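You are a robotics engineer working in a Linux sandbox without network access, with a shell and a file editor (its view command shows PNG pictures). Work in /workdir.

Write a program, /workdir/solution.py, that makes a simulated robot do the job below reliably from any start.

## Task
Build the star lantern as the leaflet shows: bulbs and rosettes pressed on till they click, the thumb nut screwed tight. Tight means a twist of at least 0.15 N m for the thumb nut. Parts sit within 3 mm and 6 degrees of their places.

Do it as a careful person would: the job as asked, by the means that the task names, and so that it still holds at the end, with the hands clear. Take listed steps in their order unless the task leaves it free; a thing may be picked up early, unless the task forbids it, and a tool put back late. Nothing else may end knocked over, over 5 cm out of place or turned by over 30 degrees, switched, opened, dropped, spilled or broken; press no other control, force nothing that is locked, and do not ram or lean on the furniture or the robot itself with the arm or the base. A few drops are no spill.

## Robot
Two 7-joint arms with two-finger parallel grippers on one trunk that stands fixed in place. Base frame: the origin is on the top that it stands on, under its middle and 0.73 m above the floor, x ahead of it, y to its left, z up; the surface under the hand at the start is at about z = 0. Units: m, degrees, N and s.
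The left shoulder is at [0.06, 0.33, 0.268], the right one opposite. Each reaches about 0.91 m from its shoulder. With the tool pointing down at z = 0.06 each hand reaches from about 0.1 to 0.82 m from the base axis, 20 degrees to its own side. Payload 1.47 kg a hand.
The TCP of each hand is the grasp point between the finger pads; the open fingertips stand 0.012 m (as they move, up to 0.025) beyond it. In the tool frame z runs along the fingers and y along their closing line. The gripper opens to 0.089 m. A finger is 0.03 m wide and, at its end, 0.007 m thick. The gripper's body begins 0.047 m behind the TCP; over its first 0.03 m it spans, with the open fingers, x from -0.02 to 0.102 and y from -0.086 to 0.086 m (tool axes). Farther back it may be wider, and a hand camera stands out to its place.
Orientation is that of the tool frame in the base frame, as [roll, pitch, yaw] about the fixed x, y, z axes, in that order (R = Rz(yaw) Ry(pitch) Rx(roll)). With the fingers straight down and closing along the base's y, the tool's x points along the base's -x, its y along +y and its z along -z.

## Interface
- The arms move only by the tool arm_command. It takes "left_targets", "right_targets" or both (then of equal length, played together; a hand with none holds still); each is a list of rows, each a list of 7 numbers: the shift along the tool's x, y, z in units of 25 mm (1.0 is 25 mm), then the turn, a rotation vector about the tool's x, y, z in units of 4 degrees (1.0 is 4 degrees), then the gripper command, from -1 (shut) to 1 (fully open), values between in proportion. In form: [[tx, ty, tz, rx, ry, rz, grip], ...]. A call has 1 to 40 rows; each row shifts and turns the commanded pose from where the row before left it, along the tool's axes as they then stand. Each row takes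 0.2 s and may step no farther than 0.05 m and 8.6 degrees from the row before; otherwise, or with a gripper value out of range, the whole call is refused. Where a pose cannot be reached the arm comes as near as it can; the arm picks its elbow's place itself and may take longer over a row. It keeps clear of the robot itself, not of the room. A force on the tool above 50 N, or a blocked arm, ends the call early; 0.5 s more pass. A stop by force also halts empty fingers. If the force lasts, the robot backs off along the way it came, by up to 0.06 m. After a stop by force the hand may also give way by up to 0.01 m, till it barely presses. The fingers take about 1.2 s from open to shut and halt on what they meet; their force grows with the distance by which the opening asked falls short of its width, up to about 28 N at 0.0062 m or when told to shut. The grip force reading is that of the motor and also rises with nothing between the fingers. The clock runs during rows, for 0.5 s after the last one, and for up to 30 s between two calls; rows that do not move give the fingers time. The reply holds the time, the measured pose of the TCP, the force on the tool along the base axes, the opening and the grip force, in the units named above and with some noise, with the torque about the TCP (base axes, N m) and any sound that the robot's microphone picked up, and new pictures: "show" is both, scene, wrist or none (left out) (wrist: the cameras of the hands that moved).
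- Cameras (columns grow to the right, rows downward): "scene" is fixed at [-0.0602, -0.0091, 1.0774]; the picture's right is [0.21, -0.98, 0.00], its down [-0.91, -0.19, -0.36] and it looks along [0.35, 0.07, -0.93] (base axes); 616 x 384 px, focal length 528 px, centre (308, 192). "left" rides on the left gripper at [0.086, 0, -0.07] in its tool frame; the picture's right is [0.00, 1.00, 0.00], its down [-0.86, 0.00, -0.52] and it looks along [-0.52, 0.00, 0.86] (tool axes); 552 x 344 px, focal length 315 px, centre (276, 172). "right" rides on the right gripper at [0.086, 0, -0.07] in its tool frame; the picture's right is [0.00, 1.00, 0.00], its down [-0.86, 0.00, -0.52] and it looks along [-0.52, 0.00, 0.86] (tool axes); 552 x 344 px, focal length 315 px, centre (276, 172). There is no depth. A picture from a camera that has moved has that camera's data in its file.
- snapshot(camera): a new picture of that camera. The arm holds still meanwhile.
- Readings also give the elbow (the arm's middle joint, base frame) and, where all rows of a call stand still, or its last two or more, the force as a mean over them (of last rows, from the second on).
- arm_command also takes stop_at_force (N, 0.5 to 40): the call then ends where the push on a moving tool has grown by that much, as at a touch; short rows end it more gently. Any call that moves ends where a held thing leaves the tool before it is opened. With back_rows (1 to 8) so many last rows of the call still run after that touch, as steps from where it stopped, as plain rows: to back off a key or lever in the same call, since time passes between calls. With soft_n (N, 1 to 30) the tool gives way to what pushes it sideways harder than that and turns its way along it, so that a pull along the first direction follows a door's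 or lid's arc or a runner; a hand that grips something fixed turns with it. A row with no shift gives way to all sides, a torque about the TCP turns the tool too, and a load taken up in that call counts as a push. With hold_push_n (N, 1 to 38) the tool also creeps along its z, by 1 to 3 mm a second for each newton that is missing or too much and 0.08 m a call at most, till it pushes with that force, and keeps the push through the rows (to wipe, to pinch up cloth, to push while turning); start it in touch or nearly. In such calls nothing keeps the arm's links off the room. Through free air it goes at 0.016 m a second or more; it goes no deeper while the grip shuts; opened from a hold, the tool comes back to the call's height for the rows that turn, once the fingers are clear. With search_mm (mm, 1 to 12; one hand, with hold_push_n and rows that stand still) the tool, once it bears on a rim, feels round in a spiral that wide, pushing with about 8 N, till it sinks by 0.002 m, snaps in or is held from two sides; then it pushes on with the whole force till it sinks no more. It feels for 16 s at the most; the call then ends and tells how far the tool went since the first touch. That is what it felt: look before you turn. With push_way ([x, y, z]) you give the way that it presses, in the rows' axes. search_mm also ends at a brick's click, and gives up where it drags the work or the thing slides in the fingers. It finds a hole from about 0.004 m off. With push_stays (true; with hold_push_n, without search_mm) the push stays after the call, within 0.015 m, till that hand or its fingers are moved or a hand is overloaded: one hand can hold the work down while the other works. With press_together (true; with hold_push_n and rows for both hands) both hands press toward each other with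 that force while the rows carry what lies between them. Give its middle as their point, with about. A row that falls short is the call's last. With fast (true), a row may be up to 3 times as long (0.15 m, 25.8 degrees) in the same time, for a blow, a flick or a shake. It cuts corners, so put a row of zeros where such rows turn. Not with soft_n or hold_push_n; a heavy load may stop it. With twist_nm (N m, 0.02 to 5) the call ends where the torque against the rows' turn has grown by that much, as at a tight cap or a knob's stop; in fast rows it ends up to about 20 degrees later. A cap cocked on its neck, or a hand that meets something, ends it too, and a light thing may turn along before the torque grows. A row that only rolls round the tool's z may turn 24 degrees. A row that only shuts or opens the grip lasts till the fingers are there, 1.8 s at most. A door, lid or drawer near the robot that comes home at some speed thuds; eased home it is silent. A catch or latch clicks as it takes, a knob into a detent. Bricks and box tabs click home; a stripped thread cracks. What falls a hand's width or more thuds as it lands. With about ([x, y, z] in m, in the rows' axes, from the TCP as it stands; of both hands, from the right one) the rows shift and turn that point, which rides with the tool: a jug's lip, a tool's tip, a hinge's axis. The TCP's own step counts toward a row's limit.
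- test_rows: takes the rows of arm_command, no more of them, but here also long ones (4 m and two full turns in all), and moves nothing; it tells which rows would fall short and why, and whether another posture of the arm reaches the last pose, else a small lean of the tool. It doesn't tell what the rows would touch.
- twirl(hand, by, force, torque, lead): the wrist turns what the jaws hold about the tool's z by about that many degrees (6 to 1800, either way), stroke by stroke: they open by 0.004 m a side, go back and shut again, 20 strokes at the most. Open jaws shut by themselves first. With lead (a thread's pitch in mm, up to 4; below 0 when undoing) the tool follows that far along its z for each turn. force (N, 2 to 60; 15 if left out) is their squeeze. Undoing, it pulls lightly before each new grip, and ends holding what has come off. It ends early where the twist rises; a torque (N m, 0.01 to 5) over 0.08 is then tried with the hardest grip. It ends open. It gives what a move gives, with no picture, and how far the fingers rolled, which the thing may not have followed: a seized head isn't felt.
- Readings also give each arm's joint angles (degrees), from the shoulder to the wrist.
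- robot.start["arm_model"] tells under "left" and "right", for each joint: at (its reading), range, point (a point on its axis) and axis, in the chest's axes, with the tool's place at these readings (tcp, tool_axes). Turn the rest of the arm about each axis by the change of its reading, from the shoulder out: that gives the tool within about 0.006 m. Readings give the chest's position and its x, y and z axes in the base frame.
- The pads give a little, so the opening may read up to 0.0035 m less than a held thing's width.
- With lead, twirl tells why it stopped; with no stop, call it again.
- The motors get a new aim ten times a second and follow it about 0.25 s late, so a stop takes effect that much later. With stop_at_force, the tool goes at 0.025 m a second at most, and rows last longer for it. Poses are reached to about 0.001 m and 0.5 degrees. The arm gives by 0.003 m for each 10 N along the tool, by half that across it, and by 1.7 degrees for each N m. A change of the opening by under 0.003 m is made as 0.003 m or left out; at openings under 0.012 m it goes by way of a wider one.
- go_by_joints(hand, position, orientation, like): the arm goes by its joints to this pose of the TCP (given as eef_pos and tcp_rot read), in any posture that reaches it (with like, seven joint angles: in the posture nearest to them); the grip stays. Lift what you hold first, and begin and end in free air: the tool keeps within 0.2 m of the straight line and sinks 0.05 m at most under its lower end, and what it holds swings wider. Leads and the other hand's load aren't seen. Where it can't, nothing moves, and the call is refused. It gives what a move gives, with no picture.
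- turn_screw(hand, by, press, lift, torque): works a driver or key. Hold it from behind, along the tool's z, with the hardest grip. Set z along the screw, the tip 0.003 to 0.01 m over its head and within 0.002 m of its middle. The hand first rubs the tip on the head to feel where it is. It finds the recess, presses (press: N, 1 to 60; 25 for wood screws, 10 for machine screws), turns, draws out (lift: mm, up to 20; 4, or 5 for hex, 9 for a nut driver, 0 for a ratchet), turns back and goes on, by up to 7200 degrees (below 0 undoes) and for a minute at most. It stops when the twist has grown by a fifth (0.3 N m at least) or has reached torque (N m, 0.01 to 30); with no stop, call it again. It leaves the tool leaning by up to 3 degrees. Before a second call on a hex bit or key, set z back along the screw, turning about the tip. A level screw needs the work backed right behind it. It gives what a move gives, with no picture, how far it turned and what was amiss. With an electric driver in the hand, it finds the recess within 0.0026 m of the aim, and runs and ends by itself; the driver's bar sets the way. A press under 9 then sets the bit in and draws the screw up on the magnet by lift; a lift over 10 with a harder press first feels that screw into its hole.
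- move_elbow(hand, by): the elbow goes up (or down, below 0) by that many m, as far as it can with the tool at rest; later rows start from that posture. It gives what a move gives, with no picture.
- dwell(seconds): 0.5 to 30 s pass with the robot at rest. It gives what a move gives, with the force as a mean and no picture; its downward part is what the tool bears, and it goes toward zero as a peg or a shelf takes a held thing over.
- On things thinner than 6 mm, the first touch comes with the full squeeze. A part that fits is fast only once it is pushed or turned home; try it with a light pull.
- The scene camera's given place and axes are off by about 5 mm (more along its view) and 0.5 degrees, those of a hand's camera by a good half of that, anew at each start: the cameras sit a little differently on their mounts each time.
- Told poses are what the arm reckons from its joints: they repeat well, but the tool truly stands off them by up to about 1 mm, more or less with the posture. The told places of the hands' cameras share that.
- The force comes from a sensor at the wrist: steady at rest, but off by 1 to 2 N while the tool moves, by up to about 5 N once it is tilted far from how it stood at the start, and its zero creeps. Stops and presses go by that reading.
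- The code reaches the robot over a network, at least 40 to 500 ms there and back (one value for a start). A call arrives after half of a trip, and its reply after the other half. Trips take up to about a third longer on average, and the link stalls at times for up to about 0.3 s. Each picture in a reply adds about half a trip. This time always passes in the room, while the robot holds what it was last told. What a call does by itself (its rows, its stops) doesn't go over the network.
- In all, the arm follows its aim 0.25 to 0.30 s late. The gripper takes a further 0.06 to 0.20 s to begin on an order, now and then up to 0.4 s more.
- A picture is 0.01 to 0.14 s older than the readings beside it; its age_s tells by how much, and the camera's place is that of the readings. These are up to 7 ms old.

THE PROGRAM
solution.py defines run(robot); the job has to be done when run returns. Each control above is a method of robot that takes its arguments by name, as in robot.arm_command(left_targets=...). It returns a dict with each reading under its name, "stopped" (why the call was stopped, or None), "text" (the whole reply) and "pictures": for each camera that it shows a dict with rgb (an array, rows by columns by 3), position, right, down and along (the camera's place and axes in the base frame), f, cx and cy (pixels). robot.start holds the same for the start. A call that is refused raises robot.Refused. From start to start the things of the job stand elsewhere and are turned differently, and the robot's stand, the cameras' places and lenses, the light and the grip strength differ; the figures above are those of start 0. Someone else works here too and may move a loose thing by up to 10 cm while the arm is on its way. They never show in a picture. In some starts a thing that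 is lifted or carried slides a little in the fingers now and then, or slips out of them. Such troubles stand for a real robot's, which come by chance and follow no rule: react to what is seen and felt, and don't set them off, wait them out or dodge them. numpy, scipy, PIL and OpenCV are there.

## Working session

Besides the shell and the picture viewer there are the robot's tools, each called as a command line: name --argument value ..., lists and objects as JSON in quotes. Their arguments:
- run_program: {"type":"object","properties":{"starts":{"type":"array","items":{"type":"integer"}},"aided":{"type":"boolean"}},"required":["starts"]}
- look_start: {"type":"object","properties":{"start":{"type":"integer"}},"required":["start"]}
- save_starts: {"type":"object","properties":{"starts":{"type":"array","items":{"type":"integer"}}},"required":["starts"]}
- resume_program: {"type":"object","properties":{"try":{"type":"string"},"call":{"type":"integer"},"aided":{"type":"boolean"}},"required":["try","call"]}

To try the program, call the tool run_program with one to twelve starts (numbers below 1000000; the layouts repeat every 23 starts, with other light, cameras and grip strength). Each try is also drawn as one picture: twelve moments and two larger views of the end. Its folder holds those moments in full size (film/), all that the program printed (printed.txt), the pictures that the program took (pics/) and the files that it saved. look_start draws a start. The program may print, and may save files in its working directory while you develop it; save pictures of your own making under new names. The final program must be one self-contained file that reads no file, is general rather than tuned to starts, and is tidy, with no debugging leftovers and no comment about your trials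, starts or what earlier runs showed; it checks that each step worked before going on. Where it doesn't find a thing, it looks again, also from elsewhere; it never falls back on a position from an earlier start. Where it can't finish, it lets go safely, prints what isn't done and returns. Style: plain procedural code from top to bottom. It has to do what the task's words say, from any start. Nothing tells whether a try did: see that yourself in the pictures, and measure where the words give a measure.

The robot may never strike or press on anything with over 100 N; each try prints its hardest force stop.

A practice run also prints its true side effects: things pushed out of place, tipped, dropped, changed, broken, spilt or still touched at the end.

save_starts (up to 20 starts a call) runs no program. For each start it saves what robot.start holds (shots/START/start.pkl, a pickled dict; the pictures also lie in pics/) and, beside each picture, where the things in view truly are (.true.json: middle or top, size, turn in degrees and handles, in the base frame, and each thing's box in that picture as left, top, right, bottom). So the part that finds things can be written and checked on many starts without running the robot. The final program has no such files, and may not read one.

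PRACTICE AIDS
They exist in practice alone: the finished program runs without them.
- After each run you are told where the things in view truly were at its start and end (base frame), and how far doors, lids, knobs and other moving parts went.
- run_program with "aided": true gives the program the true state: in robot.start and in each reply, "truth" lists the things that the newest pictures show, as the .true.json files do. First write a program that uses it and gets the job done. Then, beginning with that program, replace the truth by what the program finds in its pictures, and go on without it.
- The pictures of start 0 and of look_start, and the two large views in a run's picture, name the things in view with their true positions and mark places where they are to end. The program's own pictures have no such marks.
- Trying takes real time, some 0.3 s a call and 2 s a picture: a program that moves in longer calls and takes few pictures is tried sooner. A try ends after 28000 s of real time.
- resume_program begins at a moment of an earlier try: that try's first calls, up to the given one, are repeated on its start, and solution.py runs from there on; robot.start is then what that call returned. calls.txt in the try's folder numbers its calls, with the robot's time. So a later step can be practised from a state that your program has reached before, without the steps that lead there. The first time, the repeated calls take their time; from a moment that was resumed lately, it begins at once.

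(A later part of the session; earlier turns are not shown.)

run_program --starts '[2,4,7,9,11,15,20,21]'

```text
start 2: the program ran to its end; ended at 1406 s after 899 calls; force stops 0; side effects: none; picture: runs/037_start2/film.png
truly, at the start (base frame, m): lantern frame middle [0.386, -0.013, 0.029], turned -88.0 degrees; star point middle [0.584, -0.306, 0.019], turned 13.0 degrees; star point middle [0.327, -0.412, 0.019], turned 41.0 degrees; star point middle [0.148, -0.208, 0.019], turned -105.0 degrees; star point middle [0.404, -0.223, 0.019], turned -1.0 degrees; star point middle [0.19, -0.08, 0.019], turned -171.0 degrees; centre disc middle [0.284, -0.273, 0.006], turned -130.0 degrees; plug-in bulb middle [0.224, 0.202, 0.007], turned -86.0 degrees; rosette middle [0.33, 0.287, 0.009], turned -147.0 degrees; rosette middle [0.181, 0.047, 0.009], turned -45.0 degrees; plug-in bulb middle [0.34, 0.341, 0.007], turned -43.0 degrees; rosette middle [0.158, 0.153, 0.009], turned 158.0 degrees; plug-in bulb middle [0.165, -0.022, 0.007], turned 31.0 degrees; rosette middle [0.43, 0.267, 0.009], turned 150.0 degrees; plug-in bulb middle [0.276, 0.262, 0.007], turned -130.0 degrees; rosette middle [0.4, 0.183, 0.009], turned 152.0 degrees
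truly, at the end (base frame, m): lantern frame middle [0.383, -0.006, 0.029], turned -69.0 degrees; star point middle [0.372, 0.051, 0.025], turned 93.0 degrees; star point middle [0.411, -0.056, 0.025], turned -52.0 degrees; star point middle [0.341, -0.059, 0.025], turned -123.0 degrees; star point middle [0.431, 0.012, 0.025], turned 21.0 degrees; star point middle [0.316, 0.007, 0.025], turned 164.0 degrees; centre disc middle [0.375, -0.01, 0.039], turned -120.0 degrees; rosette middle [0.459, -0.033, 0.015], turned -111.0 degrees; rosette middle [0.378, -0.097, 0.015], turned -103.0 degrees; rosette middle [0.32, 0.06, 0.015], turned 121.0 degrees; rosette middle [0.292, -0.04, 0.015], turned 96.0 degrees; rosette middle [0.423, 0.064, 0.015], turned -173.0 degrees; thumb nut middle [0.374, -0.009, 0.057], turned 141.0 degrees; lower pole middle [0.331, 0.52, 0.042], turned -88.0 degrees; slotted hub middle [0.254, 0.423, 0.011], turned -88.0 degrees; upper pole middle [0.421, 0.523, 0.063], turned -88.0 degrees
drop sta 0
drop ros 0
drop ros 0.045
drop cen 0
drop thu 0
The thumb nut is tight: 0.26 N m after 6.07 turns.
The lantern is built; 10 clicks were heard.
filled 17 cpu 76

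start 4: the program ran to its end; ended at 1430 s after 959 calls; force stops 0; side effects: none; picture: runs/037_start4/film.png
truly, at the start (base frame, m): lantern frame middle [0.348, -0.034, 0.029], turned -91.0 degrees; star point middle [0.13, -0.012, 0.019], turned 178.0 degrees; star point middle [0.491, -0.37, 0.019], turned -99.0 degrees; star point middle [0.217, -0.407, 0.019], turned 93.0 degrees; star point middle [0.36, -0.2, 0.019], turned 10.0 degrees; star point middle [0.354, -0.297, 0.019], turned 25.0 degrees; centre disc middle [0.316, -0.449, 0.006], turned 56.0 degrees; plug-in bulb middle [0.363, 0.347, 0.007], turned 176.0 degrees; plug-in bulb middle [0.228, 0.117, 0.007], turned 167.0 degrees; rosette middle [0.39, 0.285, 0.009], turned -106.0 degrees; plug-in bulb middle [0.234, -0.172, 0.007], turned 20.0 degrees; rosette middle [0.309, 0.361, 0.009], turned -85.0 degrees; rosette middle [0.433, 0.134, 0.009], turned 108.0 degrees; plug-in bulb middle [0.329, 0.18, 0.007], turned 81.0 degrees; rosette middle [0.489, 0.297, 0.009], turned -141.0 degrees; thumb nut middle [0.529, -0.246, 0.012], turned -93.0 degrees
truly, at the end (base frame, m): lantern frame middle [0.344, -0.032, 0.029], turned -72.0 degrees; star point middle [0.278, -0.016, 0.025], turned 162.0 degrees; star point middle [0.37, -0.083, 0.025], turned -54.0 degrees; star point middle [0.3, -0.083, 0.025], turned -126.0 degrees; star point middle [0.336, 0.025, 0.025], turned 90.0 degrees; star point middle [0.393, -0.016, 0.025], turned 18.0 degrees; centre disc middle [0.336, -0.035, 0.039], turned 57.0 degrees; rosette middle [0.419, -0.062, 0.015], turned 88.0 degrees; rosette middle [0.387, 0.037, 0.015], turned -51.0 degrees; rosette middle [0.283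, 0.036, 0.015], turned -169.0 degrees; rosette middle [0.336, -0.123, 0.015], turned 63.0 degrees; rosette middle [0.252, -0.062, 0.015], turned 147.0 degrees; thumb nut middle [0.335, -0.035, 0.057], turned -61.0 degrees; upper pole middle [0.412, 0.525, 0.063], turned -91.0 degrees; slotted hub middle [0.241, 0.432, 0.011], turned -91.0 degrees; hub cover middle [0.341, 0.431, 0.004], turned -91.0 degrees
drop bul 0
drop sta 0
drop ros 0
drop cen 0
drop thu 0.045
The thumb nut is tight: 0.25 N m after 6.06 turns.
The lantern is built; 10 clicks were heard.
filled 17 cpu 92

start 7: the program ran to its end; ended at 1797 s after 943 calls; force stops 0; side effects: none; picture: runs/037_start7/film.png
truly, at the start (base frame, m): lantern frame middle [0.31, -0.084, 0.029], turned 168.0 degrees; star point middle [0.478, -0.37, 0.019], turned -4.0 degrees; star point middle [0.449, -0.283, 0.019], turned -164.0 degrees; star point middle [0.2, -0.435, 0.019], turned -35.0 degrees; star point middle [0.218, -0.304, 0.019], turned 104.0 degrees; star point middle [0.045, -0.131, 0.019], turned 134.0 degrees; centre disc middle [0.328, -0.387, 0.006], turned 163.0 degrees; plug-in bulb middle [0.475, 0.325, 0.007], turned 16.0 degrees; plug-in bulb middle [0.292, 0.129, 0.007], turned 133.0 degrees; rosette middle [0.393, 0.245, 0.009], turned -179.0 degrees; plug-in bulb middle [0.521, 0.286, 0.007], turned -15.0 degrees; rosette middle [0.109, 0.209, 0.009], turned -37.0 degrees; plug-in bulb middle [0.348, 0.358, 0.007], turned -153.0 degrees; rosette middle [0.315, 0.244, 0.009], turned -95.0 degrees; thumb nut middle [0.558, -0.302, 0.012], turned -51.0 degrees; lantern leaflet middle [0.565, 0.016, 0.133], turned -88.0 degrees
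truly, at the end (base frame, m): lantern frame middle [0.305, -0.087, 0.029], turned 147.0 degrees; star point middle [0.366, -0.057, 0.025], turned 22.0 degrees; star point middle [0.348, -0.126, 0.025], turned -51.0 degrees; star point middle [0.306, -0.02, 0.025], turned 94.0 degrees; star point middle [0.277, -0.13, 0.025], turned -123.0 degrees; star point middle [0.252, -0.064, 0.025], turned 165.0 degrees; centre disc middle [0.31, -0.079, 0.039], turned 174.0 degrees; rosette middle [0.315, -0.167, 0.015], turned -75.0 degrees; rosette middle [0.395, -0.101, 0.015], turned -177.0 degrees; rosette middle [0.254, -0.011, 0.015], turned -174.0 degrees; rosette middle [0.228, -0.112, 0.015], turned -15.0 degrees; rosette middle [0.357, -0.005, 0.015], turned -127.0 degrees; thumb nut middle [0.31, -0.079, 0.057], turned -44.0 degrees; upper pole middle [0.353, 0.532, 0.063], turned -87.0 degrees; collar middle [0.173, 0.522, 0.007], turned -87.0 degrees
drop sta 0.025
drop ros 0.045
drop cen 0
drop thu 0.01
The thumb nut is tight: 0.26 N m after 6.10 turns.
The lantern is built; 10 clicks were heard.
filled 17 cpu 89

start 9: the program ran to its end; ended at 1577 s after 1056 calls; force stops 0; side effects: none; picture: runs/037_start9/film.png
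truly, at the start (base frame, m): lantern frame middle [0.368, 0.039, 0.029], turned -89.0 degrees; star point middle [0.28, -0.177, 0.019], turned -72.0 degrees; star point middle [0.166, -0.226, 0.019], turned -135.0 degrees; star point middle [0.32, -0.294, 0.019], turned 15.0 degrees; star point middle [0.389, -0.17, 0.019], turned -29.0 degrees; star point middle [0.528, -0.232, 0.019], turned 66.0 degrees; centre disc middle [0.203, -0.388, 0.006], turned -21.0 degrees; plug-in bulb middle [0.172, 0.354, 0.007], turned 103.0 degrees; rosette middle [0.109, 0.165, 0.009], turned 76.0 degrees; plug-in bulb middle [0.434, 0.358, 0.007], turned -3.0 degrees; plug-in bulb middle [0.142, 0.085, 0.007], turned -146.0 degrees; rosette middle [0.36, 0.256, 0.009], turned -15.0 degrees; plug-in bulb middle [0.156, 0.013, 0.007], turned -1.0 degrees; rosette middle [0.316, 0.343, 0.009], turned 45.0 degrees; rosette middle [0.195, 0.2, 0.009], turned 142.0 degrees; thumb nut middle [0.181, -0.098, 0.012], turned -108.0 degrees
truly, at the end (base frame, m): lantern frame middle [0.374, 0.039, 0.029], turned -71.0 degrees; star point middle [0.401, -0.011, 0.025], turned -53.0 degrees; star point middle [0.331, -0.013, 0.025], turned -125.0 degrees; star point middle [0.422, 0.056, 0.025], turned 19.0 degrees; star point middle [0.364, 0.097, 0.025], turned 91.0 degrees; star point middle [0.308, 0.054, 0.025], turned 163.0 degrees; centre disc middle [0.365, 0.035, 0.039], turned -42.0 degrees; rosette middle [0.312, 0.107, 0.015], turned 37.0 degrees; rosette middle [0.45, 0.011, 0.015], turned 49.0 degrees; rosette middle [0.367, -0.052, 0.015], turned -12.0 degrees; rosette middle [0.416, 0.108, 0.015], turned -35.0 degrees; rosette middle [0.282, 0.008, 0.015], turned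 145.0 degrees; thumb nut middle [0.365, 0.036, 0.057], turned -104.0 degrees; slotted hub middle [0.245, 0.482, 0.011], turned -89.0 degrees; upper pole middle [0.413, 0.58, 0.063], turned -89.0 degrees; hub cover middle [0.345, 0.484, 0.004], turned -89.0 degrees
drop sta 0
drop ros 0
drop ros 0
drop cen 0
drop thu 0.025
The thumb nut is tight: 0.29 N m after 6.06 turns.
The lantern is built; 10 clicks were heard.
filled 17 cpu 110

start 11: the program ran to its end; ended at 1355 s after 927 calls; force stops 0; side effects: none; picture: runs/037_start11/film.png
truly, at the start (base frame, m): lantern frame middle [0.399, 0.018, 0.029], turned -90.0 degrees; star point middle [0.188, 0.1, 0.019], turned 91.0 degrees; star point middle [0.246, -0.285, 0.019], turned 92.0 degrees; star point middle [0.401, -0.208, 0.019], turned -180.0 degrees; star point middle [0.561, -0.295, 0.019], turned -52.0 degrees; star point middle [0.138, -0.062, 0.019], turned -79.0 degrees; centre disc middle [0.406, -0.332, 0.006], turned -49.0 degrees; plug-in bulb middle [0.382, 0.283, 0.007], turned -118.0 degrees; rosette middle [0.149, 0.201, 0.009], turned 147.0 degrees; plug-in bulb middle [0.347, 0.172, 0.007], turned -38.0 degrees; rosette middle [0.584, 0.304, 0.009], turned 138.0 degrees; plug-in bulb middle [0.381, 0.233, 0.007], turned -124.0 degrees; rosette middle [0.49, 0.288, 0.009], turned 48.0 degrees; plug-in bulb middle [0.46, 0.387, 0.007], turned 91.0 degrees; rosette middle [0.333, 0.374, 0.009], turned 0.0 degrees; plug-in bulb middle [0.265, 0.176, 0.007], turned -130.0 degrees
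truly, at the end (base frame, m): lantern frame middle [0.397, 0.023, 0.029], turned -71.0 degrees; star point middle [0.331, 0.038, 0.025], turned 162.0 degrees; star point middle [0.388, 0.08, 0.025], turned 90.0 degrees; star point middle [0.354, -0.029, 0.025], turned -126.0 degrees; star point middle [0.446, 0.039, 0.025], turned 18.0 degrees; star point middle [0.424, -0.029, 0.025], turned -54.0 degrees; centre disc middle [0.389, 0.02, 0.039], turned 33.0 degrees; rosette middle [0.305, -0.008, 0.015], turned -149.0 degrees; rosette middle [0.439, 0.091, 0.015], turned 72.0 degrees; rosette middle [0.389, -0.068, 0.015], turned -54.0 degrees; rosette middle [0.336, 0.09, 0.015], turned -53.0 degrees; rosette middle [0.472, -0.007, 0.015], turned -18.0 degrees; thumb nut middle [0.388, 0.02, 0.057], turned 8.0 degrees; lower pole middle [0.353, 0.556, 0.042], turned -90.0 degrees; collar middle [0.263, 0.556, 0.007], turned -90.0 degrees; slotted hub middle [0.272, 0.461, 0.011], turned -90.0 degrees
drop bul 0
drop sta 0.045
drop ros 0
drop thu 0
The thumb nut is tight: 0.27 N m after 6.06 turns.
The lantern is built; 10 clicks were heard.
filled 17 cpu 81

start 15: the program ran to its end; ended at 1495 s after 994 calls; force stops 0; side effects: none; picture: runs/037_start15/film.png
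truly, at the start (base frame, m): lantern frame middle [0.388, 0.003, 0.029], turned -97.0 degrees; star point middle [0.337, -0.406, 0.019], turned -88.0 degrees; star point middle [0.522, -0.33, 0.019], turned 31.0 degrees; star point middle [0.238, -0.3, 0.019], turned -159.0 degrees; star point middle [0.355, -0.185, 0.019], turned 18.0 degrees; star point middle [0.227, -0.168, 0.019], turned -78.0 degrees; centre disc middle [0.107, -0.222, 0.006], turned -171.0 degrees; plug-in bulb middle [0.28, 0.193, 0.007], turned 137.0 degrees; rosette middle [0.354, 0.166, 0.009], turned 171.0 degrees; plug-in bulb middle [0.483, 0.32, 0.007], turned -92.0 degrees; rosette middle [0.431, 0.232, 0.009], turned -10.0 degrees; plug-in bulb middle [0.295, 0.238, 0.007], turned 61.0 degrees; rosette middle [0.143, 0.245, 0.009], turned -160.0 degrees; plug-in bulb middle [0.515, 0.27, 0.007], turned -100.0 degrees; rosette middle [0.532, 0.348, 0.009], turned -1.0 degrees; plug-in bulb middle [0.195, 0.348, 0.007], turned 115.0 degrees
truly, at the end (base frame, m): lantern frame middle [0.389, 0.007, 0.029], turned -75.0 degrees; star point middle [0.342, -0.041, 0.025], turned -129.0 degrees; star point middle [0.383, 0.065, 0.025], turned 87.0 degrees; star point middle [0.324, 0.026, 0.025], turned 159.0 degrees; star point middle [0.439, 0.02, 0.025], turned 14.0 degrees; star point middle [0.413, -0.046, 0.025], turned -58.0 degrees; centre disc middle [0.38, 0.004, 0.039], turned 162.0 degrees; rosette middle [0.333, 0.079, 0.015], turned 158.0 degrees; rosette middle [0.462, -0.027, 0.015], turned -15.0 degrees; rosette middle [0.375, -0.083, 0.015], turned -34.0 degrees; rosette middle [0.436, 0.073, 0.015], turned 4.0 degrees; rosette middle [0.295, -0.018, 0.015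], turned 97.0 degrees; thumb nut middle [0.38, 0.005, 0.057], turned 160.0 degrees; collar middle [0.313, 0.549, 0.007], turned -96.0 degrees; lower pole middle [0.402, 0.539, 0.042], turned -96.0 degrees; slotted hub middle [0.312, 0.453, 0.011], turned -96.0 degrees
drop bul 0
drop ros 0.01
drop ros 0.01
drop cen 0
drop thu 0
The thumb nut is tight: 0.24 N m after 6.03 turns.
The lantern is built; 10 clicks were heard.
filled 17 cpu 89

start 20: the program ran to its end; ended at 1456 s after 879 calls; force stops 0; side effects: none; picture: runs/037_start20/film.png
truly, at the start (base frame, m): lantern frame middle [0.361, 0.013, 0.029], turned -83.0 degrees; star point middle [0.165, -0.103, 0.019], turned 19.0 degrees; star point middle [0.391, -0.363, 0.019], turned -164.0 degrees; star point middle [0.24, -0.404, 0.019], turned -69.0 degrees; star point middle [0.32, -0.262, 0.019], turned -149.0 degrees; star point middle [0.043, -0.119, 0.019], turned -102.0 degrees; centre disc middle [0.626, -0.219, 0.006], turned -176.0 degrees; plug-in bulb middle [0.372, 0.335, 0.007], turned 163.0 degrees; rosette middle [0.119, 0.05, 0.009], turned -58.0 degrees; plug-in bulb middle [0.49, 0.36, 0.007], turned 52.0 degrees; rosette middle [0.283, 0.166, 0.009], turned -106.0 degrees; plug-in bulb middle [0.157, -0.026, 0.007], turned -38.0 degrees; rosette middle [0.343, 0.281, 0.009], turned 98.0 degrees; plug-in bulb middle [0.223, 0.358, 0.007], turned -169.0 degrees; rosette middle [0.149, 0.198, 0.009], turned -56.0 degrees; plug-in bulb middle [0.323, 0.351, 0.007], turned -125.0 degrees
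truly, at the end (base frame, m): lantern frame middle [0.359, 0.013, 0.029], turned -66.0 degrees; star point middle [0.406, 0.034, 0.025], turned 24.0 degrees; star point middle [0.391, -0.035, 0.025], turned -48.0 degrees; star point middle [0.293, 0.022, 0.025], turned 168.0 degrees; star point middle [0.322, -0.042, 0.025], turned -120.0 degrees; star point middle [0.345, 0.069, 0.025], turned 96.0 degrees; centre disc middle [0.351, 0.01, 0.039], turned -160.0 degrees; rosette middle [0.394, 0.086, 0.015], turned -148.0 degrees; rosette middle [0.437, -0.008, 0.015], turned -147.0 degrees; rosette middle [0.292, 0.074, 0.015], turned 95.0 degrees; rosette middle [0.361, -0.078, 0.015], turned 71.0 degrees; rosette middle [0.271, -0.027, 0.015], turned -28.0 degrees; thumb nut middle [0.351, 0.009, 0.057], turned 151.0 degrees; lower pole middle [0.266, 0.546, 0.042], turned -83.0 degrees; upper pole middle [0.355, 0.556, 0.063], turned -83.0 degrees; collar middle [0.177, 0.536, 0.007], turned -83.0 degrees
drop sta 0.01
drop ros 0.01
drop cen 0.045
drop thu 0.01
The thumb nut is tight: 0.26 N m after 6.09 turns.
The lantern is built; 10 clicks were heard.
filled 17 cpu 77

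start 21: the program ran to its end; ended at 1226 s after 872 calls; force stops 0; side effects: none; picture: runs/037_start21/film.png
truly, at the start (base frame, m): lantern frame middle [0.376, -0.009, 0.029], turned -96.0 degrees; star point middle [0.128, 0.157, 0.019], turned -162.0 degrees; star point middle [0.138, 0.029, 0.019], turned -147.0 degrees; star point middle [0.345, -0.206, 0.019], turned -34.0 degrees; star point middle [0.342, -0.345, 0.019], turned -25.0 degrees; star point middle [0.112, -0.189, 0.019], turned -140.0 degrees; centre disc middle [0.474, -0.314, 0.006], turned -27.0 degrees; plug-in bulb middle [0.225, 0.206, 0.007], turned -93.0 degrees; rosette middle [0.3, 0.353, 0.009], turned -145.0 degrees; plug-in bulb middle [0.18, 0.313, 0.007], turned 82.0 degrees; rosette middle [0.307, 0.255, 0.009], turned -115.0 degrees; plug-in bulb middle [0.244, -0.226, 0.007], turned 65.0 degrees; rosette middle [0.425, 0.225, 0.009], turned 64.0 degrees; plug-in bulb middle [0.389, 0.161, 0.007], turned 119.0 degrees; rosette middle [0.295, 0.184, 0.009], turned -33.0 degrees; plug-in bulb middle [0.253, 0.256, 0.007], turned -9.0 degrees
truly, at the end (base frame, m): lantern frame middle [0.372, -0.005, 0.029], turned -78.0 degrees; star point middle [0.37, 0.053, 0.025], turned 84.0 degrees; star point middle [0.308, 0.018, 0.025], turned 157.0 degrees; star point middle [0.422, 0.006, 0.025], turned 12.0 degrees; star point middle [0.393, -0.059, 0.025], turned -60.0 degrees; star point middle [0.323, -0.051, 0.025], turned -131.0 degrees; centre disc middle [0.363, -0.007, 0.039], turned -18.0 degrees; rosette middle [0.444, -0.042, 0.015], turned -138.0 degrees; rosette middle [0.319, 0.07, 0.015], turned -160.0 degrees; rosette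 middle [0.277, -0.025, 0.015], turned 32.0 degrees; rosette middle [0.354, -0.094, 0.015], turned -53.0 degrees; rosette middle [0.422, 0.059, 0.015], turned -146.0 degrees; thumb nut middle [0.363, -0.006, 0.057], turned -76.0 degrees; collar middle [0.307, 0.541, 0.007], turned -96.0 degrees; lower pole middle [0.396, 0.532, 0.042], turned -96.0 degrees; slotted hub middle [0.307, 0.445, 0.011], turned -96.0 degrees
drop bul 0.025
drop cen 0.045
drop thu 0
The thumb nut is tight: 0.26 N m after 6.10 turns.
The lantern is built; 10 clicks were heard.
filled 17 cpu 75
```

```bash
cd /workdir && cat build.sh && bash build.sh && wc solution.py && awk 'length>140' solution.py | head && md5sum solution.py && python3 -m pyflakes solution.py 2>&1 | head; cat src/1_head.py
```

```text
cd /workdir; cat src/1_head.py src/2_arm.py src/3_vision.py src/4_job.py > solution.py
[ "$1" = dbg ] && cat src/9_debug.py >> solution.py
python3 -c "import solution"
 1697 11248 87241 solution.py
da35fc1d1e6deb5fa9bde6e3493912fd  solution.py
python3.13: No module named pyflakes
"""Builds the star lantern: bulbs, star points, rosettes, centre disc and thumb nut, in that order.

Everything is found with the hand cameras, which are first calibrated on the lantern frame.
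Lengths are in metres and angles in degrees. A thing's pose is (x, y, z, yaw, pitch, roll) of its foot.
"""
import cv2
import numpy as np
from scipy.optimize import least_squares, minimize
from scipy.spatial import ConvexHull
from scipy.spatial.transform import Rotation as Rot

# ---------------------------------------------------------------- what is known beforehand

SIDE = {'left': 1, 'right': -1}
OTHER = {'left': 'right', 'right': 'left'}
UP = np.array([0., 0, 1])
FULL_OPENING = 0.0888
CAMERA_AT = np.array([0.086, 0, -0.07])
FINGER_WIDTH = 0.03
TRAVEL_HEIGHT = 0.14
TAKING_PLAY, LEAVING_PLAY = 0.011, 0.007  # how much wider than a part the jaws open

FRAME_RADIUS, PLATE_TOP, STUD_TOP, STUD_WIDTH = 0.115, 0.006, 0.058, 0.01
FIRM_HEADING = 19  # the frame's turn against the table at which it bears a press on any seat without skidding
LEAFLET_WIDTH, LEAFLET_DEPTH, LEAFLET_HEIGHT, LEAFLET_LEAN = 0.42, 0.193, 0.265, 0.153
SOCKET_LENGTH, BULB_LENGTH, FIN_LENGTH = 0.009, 0.018, 0.024
THREAD_PITCH = 0.0013
TWIST_AIMED_AT, TWIST_ACCEPTED = 0.24, 0.2  # N m, both well over the 0.15 that counts as tight

# For each kind of part, in the leaflet's order:
#   profile  (radius, height) pairs of a round part       width   what the jaws close on
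#   hold     the fingertips' height over its foot         seat    (radius, bearing, height) on the frame
#   entry    how far over its seat it may first touch     engaged how near its seat it comes once it has found it
#   body     the height up to which it has its colour     clicks  whether it has to be pressed home
KINDS = {
    'bulb': dict(
        count=5, colour='dull green', clicks=True, width=0.014, hold=0.003, seat=(0.048, 0, 0.011), entry=0.006, engaged=0.0038,
        body=SOCKET_LENGTH, profile=[(0.007, 0), (0.007, SOCKET_LENGTH), (0.0066, 0.0132), (0.0051, 0.0157), (0.0025, 0.0178)]),
    'star point': dict(
        count=5, colour='red', clicks=False, width=0.012, hold=0.028, seat=(0.052, 0, 0.006), entry=0.027, engaged=0.0022,
        body=0.0266, corners=[(-0.038, 0.0095), (-0.0146, 0.0263), (0.0542, 0.0001)], top=0.039),
    'rosette': dict(
        count=5, colour='green', clicks=True, width=0.036, hold=0.003, seat=(0.088, 36, 0.006), entry=0.008, engaged=0.004,
        body=0.012, profile=[(0.0182, 0), (0.019, 0.0111), (0.004, 0.012), (0.004, 0.017)]),
    'centre disc': dict(
        count=1, colour='gold', clicks=False, width=0.054, hold=0.003, seat=(0, 0, 0.0335), entry=0.025, engaged=0.0028,
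        body=0.012, profile=[(0.027, 0), (0.027, 0.0107), (0.025, 0.012)]),
    'thumb nut': dict(
        count=1, colour='gold', clicks=False, width=0.026, hold=0.006, seat=(0, 0, 0.0455), entry=0.013, engaged=0.01,
        body=0.023, profile=[(0.0136, 0), (0.0134, 0.018), (0.004, 0.023)]),
}

# ---------------------------------------------------------------- what is learnt while working

LINK = {}    # the robot, its newest readings and the sounds heard
ARM = {}     # for each hand: its kinematics, commanded pose, opening and camera correction
SCENE = {}   # the frame, the leaflet, the loose parts, other things, and the seats that are filled


# ---------------------------------------------------------------- geometry

def wrap(angle):
    return (np.asarray(angle) + 180) % 360 - 180


def bearing(vector):
    return np.degrees(np.arctan2(vector[..., 1], vector[..., 0]))


def toward(angle):
    """Level unit vectors with these bearings."""
    angle = np.radians(angle)
    return np.stack([np.cos(angle), np.sin(angle), 0 * angle], -1)


def apart(a, b):
    return np.linalg.norm(np.subtract(a[:2], b[:2]))


def turned(yaw, pitch=0, roll=0):
    return Rot.from_euler('ZYX', [yaw, pitch, roll], degrees=True).as_matrix()


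def pointing(heading, tilt=0):
    """Tool axes with the camera on the side of `heading` and the fingers swung that way by `tilt` from straight down."""
    return turned(heading, -tilt, 180)


def placed(pose, points):
    return np.asarray(points) @ turned(*pose[3:]).T + pose[:3]


def shape(kind):
    """Points whose convex hull is the part's body."""
    spec = KINDS[kind]
    if 'corners' in spec:
        return np.array([(x, s * y, z) for x, y in spec['corners'] for s in (1, -1) for z in (0, spec['body'])])
    return np.vstack([r * toward(np.arange(0, 360, 10)) + z * UP for r, z in spec['profile']])


def pieces(kind):
    """Points whose hulls are the part's coloured body and what stands on that: glass, fin or bead."""
    spec, points = KINDS[kind], shape(kind)
    if 'corners' in spec:
        return points, np.array([(x * FIN_LENGTH / 2, y * spec['width'] / 2, z)
                                 for x in (1, -1) for y in (1, -1) for z in (spec['body'], spec['top'])])
    return points[points[:, 2] <= spec['body']], points[points[:, 2] >= spec['body']]


def lying(pose):
    return abs(pose[4]) > 45


def seat_pose(kind, number, frame=None):
    radius, angle, height = KINDS[kind]['seat']
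    angle += 72 * number
    frame = SCENE['frame'] if frame is None else frame
    return np.array([*placed(frame, radius * toward(angle) + height * UP), frame[3] + angle, 0, 0])


def frame_outline():
    """Points along the edges of the frame's top face, with their outward normals."""
    rim, inner, pad = toward(np.arange(8, 65, 2)), toward(np.r_[7:28:2, 45:66:2]), toward(np.r_[91:182:10, -109:-18:10])
    points = [FRAME_RADIUS * rim, 0.104 * inner, 0.088 * toward(36) + 0.016 * pad]
    normals = [rim, -inner, pad]
    for side in (1, -1):
        corner = 0.0483 * toward(36 * side)
        flank = np.array([0.114, 0, 0]) - corner
        points += [np.linspace(0.058, 0.070, 5)[:, None] * toward(36) + side * 0.006 * toward(126),
                   corner + np.linspace(0.2, 0.75, 14)[:, None] * flank]
        normals += [[side * toward(126)] * 5, [toward(bearing(flank) + 90 * side)] * 14]
    fifths = [turned(72 * k).T for k in range(5)]
    return (np.vstack([np.vstack(points) @ f for f in fifths]) + PLATE_TOP * UP,
            np.vstack([np.vstack(normals) @ f for f in fifths]))


def ground(points):
    """The height of the table or of the bare frame under these points."""
    local = (points - SCENE['frame'][:3]) @ turned(SCENE['frame'][3])
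    radius, angle = np.linalg.norm(local[..., :2], axis=-1), np.abs(wrap(5 * bearing(local))) / 5
    x, y, _ = np.moveaxis(radius[..., None] * toward(angle), -1, 0)
    u, v, _ = np.moveaxis(radius[..., None] * toward(36 - angle), -1, 0)
    to_peg, flank = np.hypot(u - 0.088, v), x + y / 0.379
    plate = (radius < FRAME_RADIUS) & ((radius > 0.104) | (to_peg < 0.016) | (v < 0.006) | (flank < 0.114))
    return np.select([np.hypot(x - 0.048, y) < 0.004, to_peg < 0.004, (flank < 0.096) & (v > 0.004), plate],
                     [0.017, 0.014, 0.011, PLATE_TOP])
```

```bash
cd /workdir && cat src/2_arm.py
```

```text
# ---------------------------------------------------------------- the arms' kinematics

def tool_pose(hand):
    reply = LINK['reply']
    return np.array(reply[hand + '_eef_pos']), Rot.from_euler('xyz', reply[hand + '_tcp_rot'], degrees=True).as_matrix()


def load_pose(hand):
    """Where the held part is now, going by where it sat in the fingers when they took it."""
    (p, R), load = tool_pose(hand), ARM[hand]['load']
    axes = R @ load['axes']
    if axes[2, 2] > 0.99:
        return np.r_[p + R @ load['at'], Rot.from_matrix(axes).as_euler('ZYX', degrees=True)]
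    return np.r_[p + R @ load['at'], bearing(axes[:, 1]) - 90, np.degrees(np.arctan2(-axes[2, 0], axes[2, 2])), 0]


def joints(hand):
    return np.array(LINK['reply'][hand + '_joint angles'])


def wrist_angle(hand):
    """The last joint's angle, counted about the tool's z."""
    return joints(hand)[6] * np.sign(ARM[hand]['axes'][6] @ ARM[hand]['tool axes'][:, 2])


def tip_length(opening):
    """How far the fingertips stand beyond the TCP; they swing on links as the jaws move."""
    return np.sqrt(0.0547 ** 2 - (opening / 2 - 0.0094) ** 2) - 0.0297


def forward(hand, q):
    """For each row of joint angles: the TCP, the tool's axes, and each joint's point and axis."""
    arm, q = ARM[hand], np.atleast_2d(q)
    R, shift = np.tile(np.eye(3), (len(q), 1, 1)), np.zeros((len(q), 3))
    points, axes = [], []
    for j in range(7):
        points.append(R @ arm['points'][j] + shift)
        axes.append(R @ arm['axes'][j])
        R = R @ Rot.from_rotvec(np.outer(q[:, j] - arm['at'][j], arm['axes'][j]), degrees=True).as_matrix()
        shift = points[-1] - R @ arm['points'][j]
    return R @ arm['tcp'] + shift, R @ arm['tool axes'], np.stack(points, 1), np.stack(axes, 1)


def postures(hand, p, R, seed=None):
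    """Elbow-up joint angles for many tool poses at once, and which of the poses they reach."""
    arm = ARM[hand]
    low, high = arm['range'][:, 0] + 5, arm['range'][:, 1] - 5
    if seed is None:
        seed = np.tile([0., 10, 0, 115, 0, 55, 0], (len(p), 1))
        seed[:, 0] = arm['axes'][0, 2] * bearing(p - 0.2 * R[:, :, 2] - arm['points'][0])
        _, start, _, axes = forward(hand, seed)
        seed[:, 6] = axes[:, 6, 2] * wrap(bearing(R[:, :, 1]) - bearing(start[:, :, 1]))
    q = seed
    for i in range(50):
        q = np.clip(q, low, high)
        tcp, tool, points, axes = forward(hand, q)
        miss = np.hstack([p - tcp, 0.25 * Rot.from_matrix(R @ tool.transpose(0, 2, 1)).as_rotvec()])
        J = np.concatenate([np.cross(axes, tcp[:, None] - points), 0.25 * axes], 2)
        pull = np.radians(np.clip(q, low + 10, high - 10) - q * [1, 1, 1.3, 1, 1, 1, 1]) * (0.3 if i < 35 else 0)
        rest = miss - np.einsum('nji,nj->ni', J, pull)
        step = pull + (J @ np.linalg.solve(J.transpose(0, 2, 1) @ J + 2e-4 * np.eye(6), rest[..., None]))[..., 0]
        q = q + np.degrees(step / np.maximum(1, np.abs(step).max(1, keepdims=True) / 0.3))
    return np.clip(q, low, high), np.linalg.norm(miss, axis=1) < 5e-4


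def body_balls(hand, q, opening, load=None):
    """Balls that fill the arm from the shoulder to the fingertips: their centres for each posture, and their radii."""
    tcp, tool, points, axes = forward(hand, q)
    shoulder, elbow, wrist = points[:, 1], points[:, 3], points[:, 5]
    _, out2, upper, out4, fore, out6, _ = -SIDE[hand] * axes.transpose(1, 0, 2)
    balls = [(shoulder, 0.06), (shoulder - 0.07 * UP, 0.055), (shoulder + 0.075 * out2, 0.06),
             (shoulder + 0.075 * out2 + 0.07 * upper, 0.05), (shoulder + 0.03 * out2 + 0.13 * upper, 0.06),
             (shoulder + 0.2 * upper, 0.05), (elbow, 0.058), (elbow - 0.065 * out4, 0.055),
             (wrist - 0.27 * fore - 0.06 * out4, 0.05), (wrist - 0.22 * fore - 0.02 * out4, 0.052),
             (wrist - 0.16 * fore, 0.046), (wrist - 0.1 * fore + 0.015 * out6, 0.046),
             (wrist - 0.05 * fore + 0.055 * out6, 0.035), (wrist + 0.055 * out6, 0.045), (wrist, 0.048)]
    half, tip = opening / 2, tip_length(opening)
    finger = [(0, 0.02, -0.1, 0.038), (0, 0.03, -0.068, 0.027), (0, half + 0.025, -0.06, 0.022),
              (0, half + 0.02, tip - 0.064, 0.02)]
    finger += [(x, half + 0.0065, tip - z, 0.009) for x in (-0.009, 0.009) for z in (0.04, 0.025)]
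    finger += [(x, half + 0.0035, tip - z, 0.0045) for x in (-0.0115, 0, 0.0115) for z in (0.013, 0.005)]
    hand_balls = [(0, 0, -0.25, 0.048), (0, 0, -0.19, 0.045), (0, 0, -0.135, 0.042), (0.06, 0, -0.1, 0.018), (*CAMERA_AT, 0.026)]
    hand_balls += [(x, side * y, z, r) for x, y, z, r in finger for side in (1, -1)]
    if load:
        length, radius, height = shape(load['kind']).max(0)
        hand_balls += [(*load['at'] + load['axes'] @ [x * (length - radius), 0, height / 2], radius + 0.004) for x in (-0.5, 1)]
    balls += [(tcp + tool @ ball[:3], ball[3]) for ball in hand_balls]
    return np.stack([centre for centre, _ in balls], 1), np.array([radius for _, radius in balls])


def posts_of(kind, pose):
    """Upright cylinders (x, y, radius, top) that cover a part."""
    if kind == 'star point':
        body = [(x, 0.0205 - 0.36 * x, KINDS[kind]['body']) for x in (-0.014, 0.002, 0.016, 0.028, 0.038, 0.046, 0.052)]
        fin = [(x, 0.006, KINDS[kind]['top']) for x in (-0.007, 0, 0.007)]
        return [(*placed(pose, [x, 0, 0])[:2], radius, pose[2] + top) for x, radius, top in body + fin]
    body = placed(pose, shape(kind))
    centre = (body.max(0) + body.min(0))[:2] / 2
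    return [(*centre, np.linalg.norm(body[:, :2] - centre, axis=1).max(), body[:, 2].max())]


def posts(ignore=None):
    """Upright cylinders for everything known to stand on the table."""
    found = [(0, 0, 0.05, 0.11), (-0.07, 0, 0.045, 0.11)]
    for arm in ARM.values():
        found += [(*arm['points'][0, :2], 0.064, 0.012), (*arm['points'][0, :2], 0.055, 0.22)]
    if SCENE['frame'] is not None:
        found.append((*SCENE['frame'][:2], 0.005, STUD_TOP))
    for part in SCENE['loose']:
        found += posts_of(part['kind'], part['pose']) if part is not ignore else []
    for kind, number in SCENE['filled']:
        found += posts_of(kind, seat_pose(kind, number)) if (kind, number) != ignore else []
    return np.array(found + [(*thing, 0.035) for thing in SCENE['others']])


def room_to_robot(hand, balls, other_posture):
    """For each posture, the room between the arm and its own shoulder, the other arm and the camera mast."""
    centres, radii = balls
    own = np.linalg.norm(centres[:, 12:, None] - centres[:, None, :6], axis=3) - radii[:6] - radii[12:, None] - 0.005
    fixed, sizes = body_balls(OTHER[hand], other_posture, ARM[OTHER[hand]]['opening'])
    mast = np.linspace([0, 0, 0.1], [-0.17, 0, 0.8], 15)
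    fixed, sizes = np.vstack([fixed[0], mast]), np.r_[sizes + 0.01, [0.035] * 14, 0.15]
    rest = np.linalg.norm(centres[:, :, None] - fixed, axis=3) - sizes - radii[:, None]
    return np.minimum(own.min((1, 2)), rest.min((1, 2)))


def room_to_bases(tcp, tool):
    """For each tool pose, how much nearer to an arm's base the robot would let it come. It reckons with the jaws wide open."""
    hand = np.array([(0, side * y, z, r) for y, z, r in ((0.0336, 0.0127, 0.0234), (0.06, -0.066, 0.0285)) for side in (1, -1)]
                    + [(*CAMERA_AT, 0.027)])
    centres, gaps = tcp[:, None] + hand[:, :3] @ tool.transpose(0, 2, 1), []
    for arm in ARM.values():
        for ahead, low, high, radius in ((0.016, 0.049, 0.079, 0.06), (-0.025, 0.049, 0.079, 0.063), (0.004, 0.145, 0.25, 0.056)):
            nearest = np.r_[arm['points'][0, :2] + [ahead, 0], 0] + np.clip(centres[..., 2:], low, high) * UP
            gaps.append(np.linalg.norm(centres - nearest, axis=2) - radius - hand[:, 3])
    return np.min(gaps, (0, 2))


def base_cost(room):
    """What speaks against a pose with this much room to the bases."""
    return np.interp(room, [-0.002, 0.004, 0.03], [4, 0.7, 0], left=np.inf)


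def room_to_things(balls, ignore=None):
    """For each posture, the room between the arm and the table, the things on it and the wall."""
    centres, radii = balls[0][:, 6:], balls[1][6:]
    gaps = [centres[..., 2] + np.where(radii > 0.01, -0.008, 1)]
    standing = posts(ignore)
    aside = np.linalg.norm(centres[:, :, None, :2] - standing[:, :2], axis=3) - standing[:, 2]
    gaps.append(np.hypot(np.maximum(aside, 0), np.maximum(centres[..., 2:] - standing[:, 3], 0)).min(2))
    if SCENE['leaflet'] is not None:
        axes = turned(SCENE['leaflet'][3])
        behind, across, height = np.moveaxis((centres - SCENE['leaflet'][:3]) @ axes, 2, 0)
        slope = np.arctan2(LEAFLET_HEIGHT, LEAFLET_LEAN)
        before = np.maximum(height * np.cos(slope) - behind * np.sin(slope), height - LEAFLET_HEIGHT)
        gaps.append(np.hypot(np.maximum(before, 0), np.maximum(np.abs(across) - LEAFLET_WIDTH / 2, 0)) - 0.004)
        gaps.append(LEAFLET_LEAN + 0.01 - behind)
        ring = np.linalg.norm(centres[..., :2] - SCENE['frame'][:2], axis=2) - FRAME_RADIUS
        gaps.append(np.hypot(np.maximum(ring, 0), np.maximum(height - 0.02, 0)) + (radii < 0.01))
    return (np.min(gaps, 0) - radii).min(1)


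def room_to_neighbours(balls, places=()):
    """For each posture, the room to other work, which may stand tall to either side of the kit's area and these places."""
    centres, radii = balls[0][:, 6:], balls[1][6:]
    if SCENE['leaflet'] is None:
        return np.ones(len(centres))
    sideways = toward(SCENE['leaflet'][3] + 90)
    across, spread = centres @ sideways, np.array([*SCENE['area'], *places]) @ sideways[:2]
    return (np.maximum(np.minimum(across - min(spread), max(spread) - across) + 0.11, centres[..., 2] - 0.29) - radii).min(1)


# ---------------------------------------------------------------- moving

def send(hand, rows, **options):
    """Plays rows of (shift, turn) in the tool's axes, with the hand's present opening."""
    grip = float(np.clip(2 * ARM[hand]['opening'] / FULL_OPENING - 1, -1, 1))
    rows = [(np.asarray(row) / [0.025, 0.025, 0.025, 4, 4, 4]).tolist() + [grip] for row in rows]
    return received(hand, LINK['robot'].arm_command(**{hand + '_targets': rows}, **options))


def received(hand, reply):
    LINK['reply'] = reply
    LINK['clicks'] += any(line.startswith('heard') and ('snap' in line or 'click' in line) for line in reply['text'].split('\n'))
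    if reply['stopped'] or np.linalg.norm(tool_pose(hand)[0] - ARM[hand]['aim'][0]) > 0.004 + 0.001 * np.linalg.norm(felt(hand)):
        ARM[hand]['aim'] = tool_pose(hand)
    return reply


def glide(hand, p, R=None, step=0.03, **options):
    """Moves the tool along a straight line. True if it arrives."""
    start, axes = ARM[hand]['aim']
    R = axes if R is None else R
    turn = Rot.from_matrix(axes.T @ R).as_rotvec(degrees=True)
    count = min(int(max(np.linalg.norm(p - start) / step, np.linalg.norm(turn) / 5)) + 1, 40)
    rows = [np.r_[(p - start) @ axes @ Rot.from_rotvec(turn * i / count, degrees=True).as_matrix(), turn] / count
            for i in range(count)]
    ARM[hand]['aim'] = p, R
    reply = send(hand, rows, **options)
    return not reply['stopped'] and np.linalg.norm(tool_pose(hand)[0] - p) < 0.004


def roll(hand, angle, step, lead=0, **options):
    """Turns the tool about its own axis, advancing by `lead` for each full turn."""
    p, R = ARM[hand]['aim']
    count = int(abs(angle) / step) + 1
    ARM[hand]['aim'] = p + R[:, 2] * lead * angle / 360, R @ turned(angle)
    return send(hand, [np.array([0, 0, lead / 360, 0, 0, 1]) * angle / count] * count, **options)


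def rise(hand, height=TRAVEL_HEIGHT):
    p = ARM[hand]['aim'][0]
    return p[2] > height - 0.002 or glide(hand, np.r_[p[:2], height], step=0.015)


def felt(hand):
    return np.array(LINK['reply'][hand + '_contact_force'])


def give(hand):
    """How the tool yields to each newton that it bears down with: outward as well as upward."""
    return 0.00042 * (UP + 0.45 * toward(bearing(ARM[hand]['aim'][0] - ARM[hand]['points'][0])))


def push(hand, force, step=0.003):
    """One move towards bearing down with this force and with none sideways."""
    now = felt(hand)
    glide(hand, ARM[hand]['aim'][0] + (now[2] - force) * give(hand) + 0.00022 * now * [1, 1, 0], step=step)


def ease_off(hand):
    """Takes all load off the tool."""
    for _ in range(8):
        if abs(felt(hand)[2]) > 2.5 or np.linalg.norm(felt(hand)) > 5:
            push(hand, -np.sign(felt(hand)[2]))
    ARM[hand]['aim'] = tool_pose(hand)


def set_opening(hand, opening):
    """Moves the jaws and returns the width at which they end."""
    if opening != ARM[hand]['opening']:
        ARM[hand]['opening'] = opening
        send(hand, np.zeros((1, 6)))
    return LINK['reply'][hand + '_width']


def swing(hand, q):
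    """Goes to a posture by the joints, in free air, and backs off if it is stopped. True if it arrives."""
    (p,), (R,), _, _ = forward(hand, q)
    before = joints(hand)
    orientation = Rot.from_matrix(R).as_euler('xyz', degrees=True)
    try:
        reply = LINK['robot'].go_by_joints(hand=hand, position=p.tolist(), orientation=orientation.tolist(), like=q.tolist())
    except LINK['robot'].Refused:
        return False
    ARM[hand]['aim'] = p, R
    if received(hand, reply)['stopped']:
        back = before - joints(hand)
        (p,), (R,), _, _ = forward(hand, joints(hand) + back * 6 / max(np.abs(back).max(), 6))
        glide(hand, p, R, step=0.01)
    return not reply['stopped'] and np.linalg.norm(tool_pose(hand)[0] - p) < 0.01


def travel(hand, q):
    """Goes to a posture on a clear way, over raised postures if need be. True if it arrives."""
    now = joints(hand)
    if np.abs(q - now).max() < 10 and np.ptp(forward(hand, [now, q])[0], axis=0).max() < 0.003:
        return True
    first, last = (np.array([end[0], -20, 0, 112, 0, 88, end[6]]) for end in (now, q))
    arches = [[(now + q) / 2 * (1 - lift) + (first + last) / 2 * lift, q] for lift in (0.25, 0.5, 1)]
    raised = np.array([0, -10, 0, 0, 0, 0, 0])
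    tucked = [np.array([end[0], -52, 0, 150, 0, 104, end[6]]) for end in (now, q)]
    sidesteps = [[]] + [[now + step] for step in 12 * np.vstack([np.eye(6, 7), -np.eye(6, 7)])]
    detours = [[*sidestep, *tucked[:count], q] for sidestep in sidesteps for count in range(3)]
    for route in ([q], *arches, [last, q], [first, q], [first, last, q], [now + raised, first, last, q + raised, q], *detours):
        way = np.vstack([np.linspace(a, b, 20) for a, b in zip([now] + route, route)])
        balls = body_balls(hand, way, LINK['reply'][hand + '_width'], ARM[hand]['load'])
        rooms = np.minimum(room_to_things(balls), room_to_robot(hand, balls, joints(OTHER[hand]))), room_to_neighbours(balls)
        clear = all(room.min() > min(0.012, *room[[0, -1]]) - 0.002 for room in rooms)
        height = forward(hand, way)[0][:, 2]
        if clear and height.min() > min(TRAVEL_HEIGHT - 0.01, *height[[0, -1]]) - 0.005:
            return all(swing(hand, posture) for posture in route)
    return False


def parking_posture(hand, outward):
    """The arm folded high over its base and turned `outward` from straight ahead."""
    return np.array([ARM[hand]['axes'][0, 2] * SIDE[hand] * outward, -38, 0, 120, 0, 98, 0])


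def ranked(plans, ignore=None):
    """The plans that the arms can follow with room to spare, best first.

    A plan has a hand, an opening, a cost, tool poses that are joined by straight lines and, if it grips a part, that part's pose.
    """
    usable = []
    for hand, opening in sorted({(plan['hand'], plan['opening']) for plan in plans}):
        mine = [plan for plan in plans if (plan['hand'], plan['opening']) == (hand, opening)]
        path, reached = [], True
        for stage in zip(*[plan['poses'] for plan in mine]):
            q, ok = postures(hand, np.array([p for p, _ in stage]), np.array([R for _, R in stage]), path[-1] if path else None)
            path.append(q)
            reached &= ok & (np.abs(q - path[0]).max(1) < 60)
        path = np.array(path)
        to_limit = np.minimum(path - ARM[hand]['range'][:, 0], ARM[hand]['range'][:, 1] - path).min((0, 2))
        strain = np.maximum(0, 1 - to_limit / 25) + np.maximum(0, 1 - path[..., 5].min(0) / 20)
        strain += np.abs(path[..., 2]).max(0) / 40 + np.abs(path[0] - joints(hand)).max(1) / 600
        balls = body_balls(hand, path.reshape(-1, 7), opening)
        parkings = [parking_posture(OTHER[hand], outward) for outward in (55, 20, 130)]
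        strain += base_cost(room_to_bases(*forward(hand, path.reshape(-1, 7))[:2]).reshape(len(path), -1).min(0))
        strain += np.maximum(0, 1.5 - room_to_neighbours(balls) / 0.02).reshape(len(path), -1).max(0)
        places = [plan['pose'][:2] for plan in mine if 'pose' in plan]
        rooms = [np.minimum(room_to_things(balls, ignore), room_to_neighbours(balls, places))]
        rooms += [room_to_robot(hand, balls, parked) for parked in parkings]
        rooms = np.reshape(rooms, (len(rooms), len(path), -1)).min(1)
        crowding = np.where(rooms > 0, 1.5 * np.maximum(0, 1 - rooms / 0.02) + np.maximum(0, 1 - rooms / 0.004), np.inf)
        bother = crowding[1:] + [[0.1 * i + 0.2 * (np.abs(parked - joints(OTHER[hand])).max() > 5)] for i, parked in enumerate(parkings)]
        cost = strain + crowding[0] + bother.min(0)
        usable += [dict(mine[i], q=path[0, i], parked=parkings[bother[:, i].argmin()], cost=mine[i]['cost'] + cost[i])
                   for i in np.flatnonzero(reached & np.isfinite(cost))]
    return sorted(usable, key=lambda plan: plan['cost'])


def in_reach(hand, poses):
    """Asks the robot whether straight lines through these poses can be followed."""
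    rows, grip = [], 2 * ARM[hand]['opening'] / FULL_OPENING - 1
    for (start, axes), (p, R) in zip([ARM[hand]['aim']] + poses, poses):
        turn = Rot.from_matrix(axes.T @ R).as_rotvec(degrees=True)
        rows.append(np.r_[(p - start) @ axes / 0.025, turn / 4, grip].tolist())
    return 'fall short' not in LINK['robot'].test_rows(**{hand + '_targets': rows})['text']


def begin(plans, ignore=None):
    """Parks the idle arm and takes the other to the first pose of the best plan that works. Returns that plan or None."""
    tried = []
    for plan in ranked(plans, ignore):
        hand = plan['hand']
        if len(tried) > 15 or any(hand == old['hand'] and np.abs(plan['q'] - old['q']).max() < 12 for old in tried):
            continue
        tried.append(plan)
        if ARM[hand]['load'] is None:
            set_opening(hand, plan['opening'])
        parked = travel(OTHER[hand], plan['parked']) or (travel(hand, parking_posture(hand, 0)) and travel(OTHER[hand], plan['parked']))
        if parked and travel(hand, plan['q']) and in_reach(hand, plan['poses']):
            return plan
    return None
```

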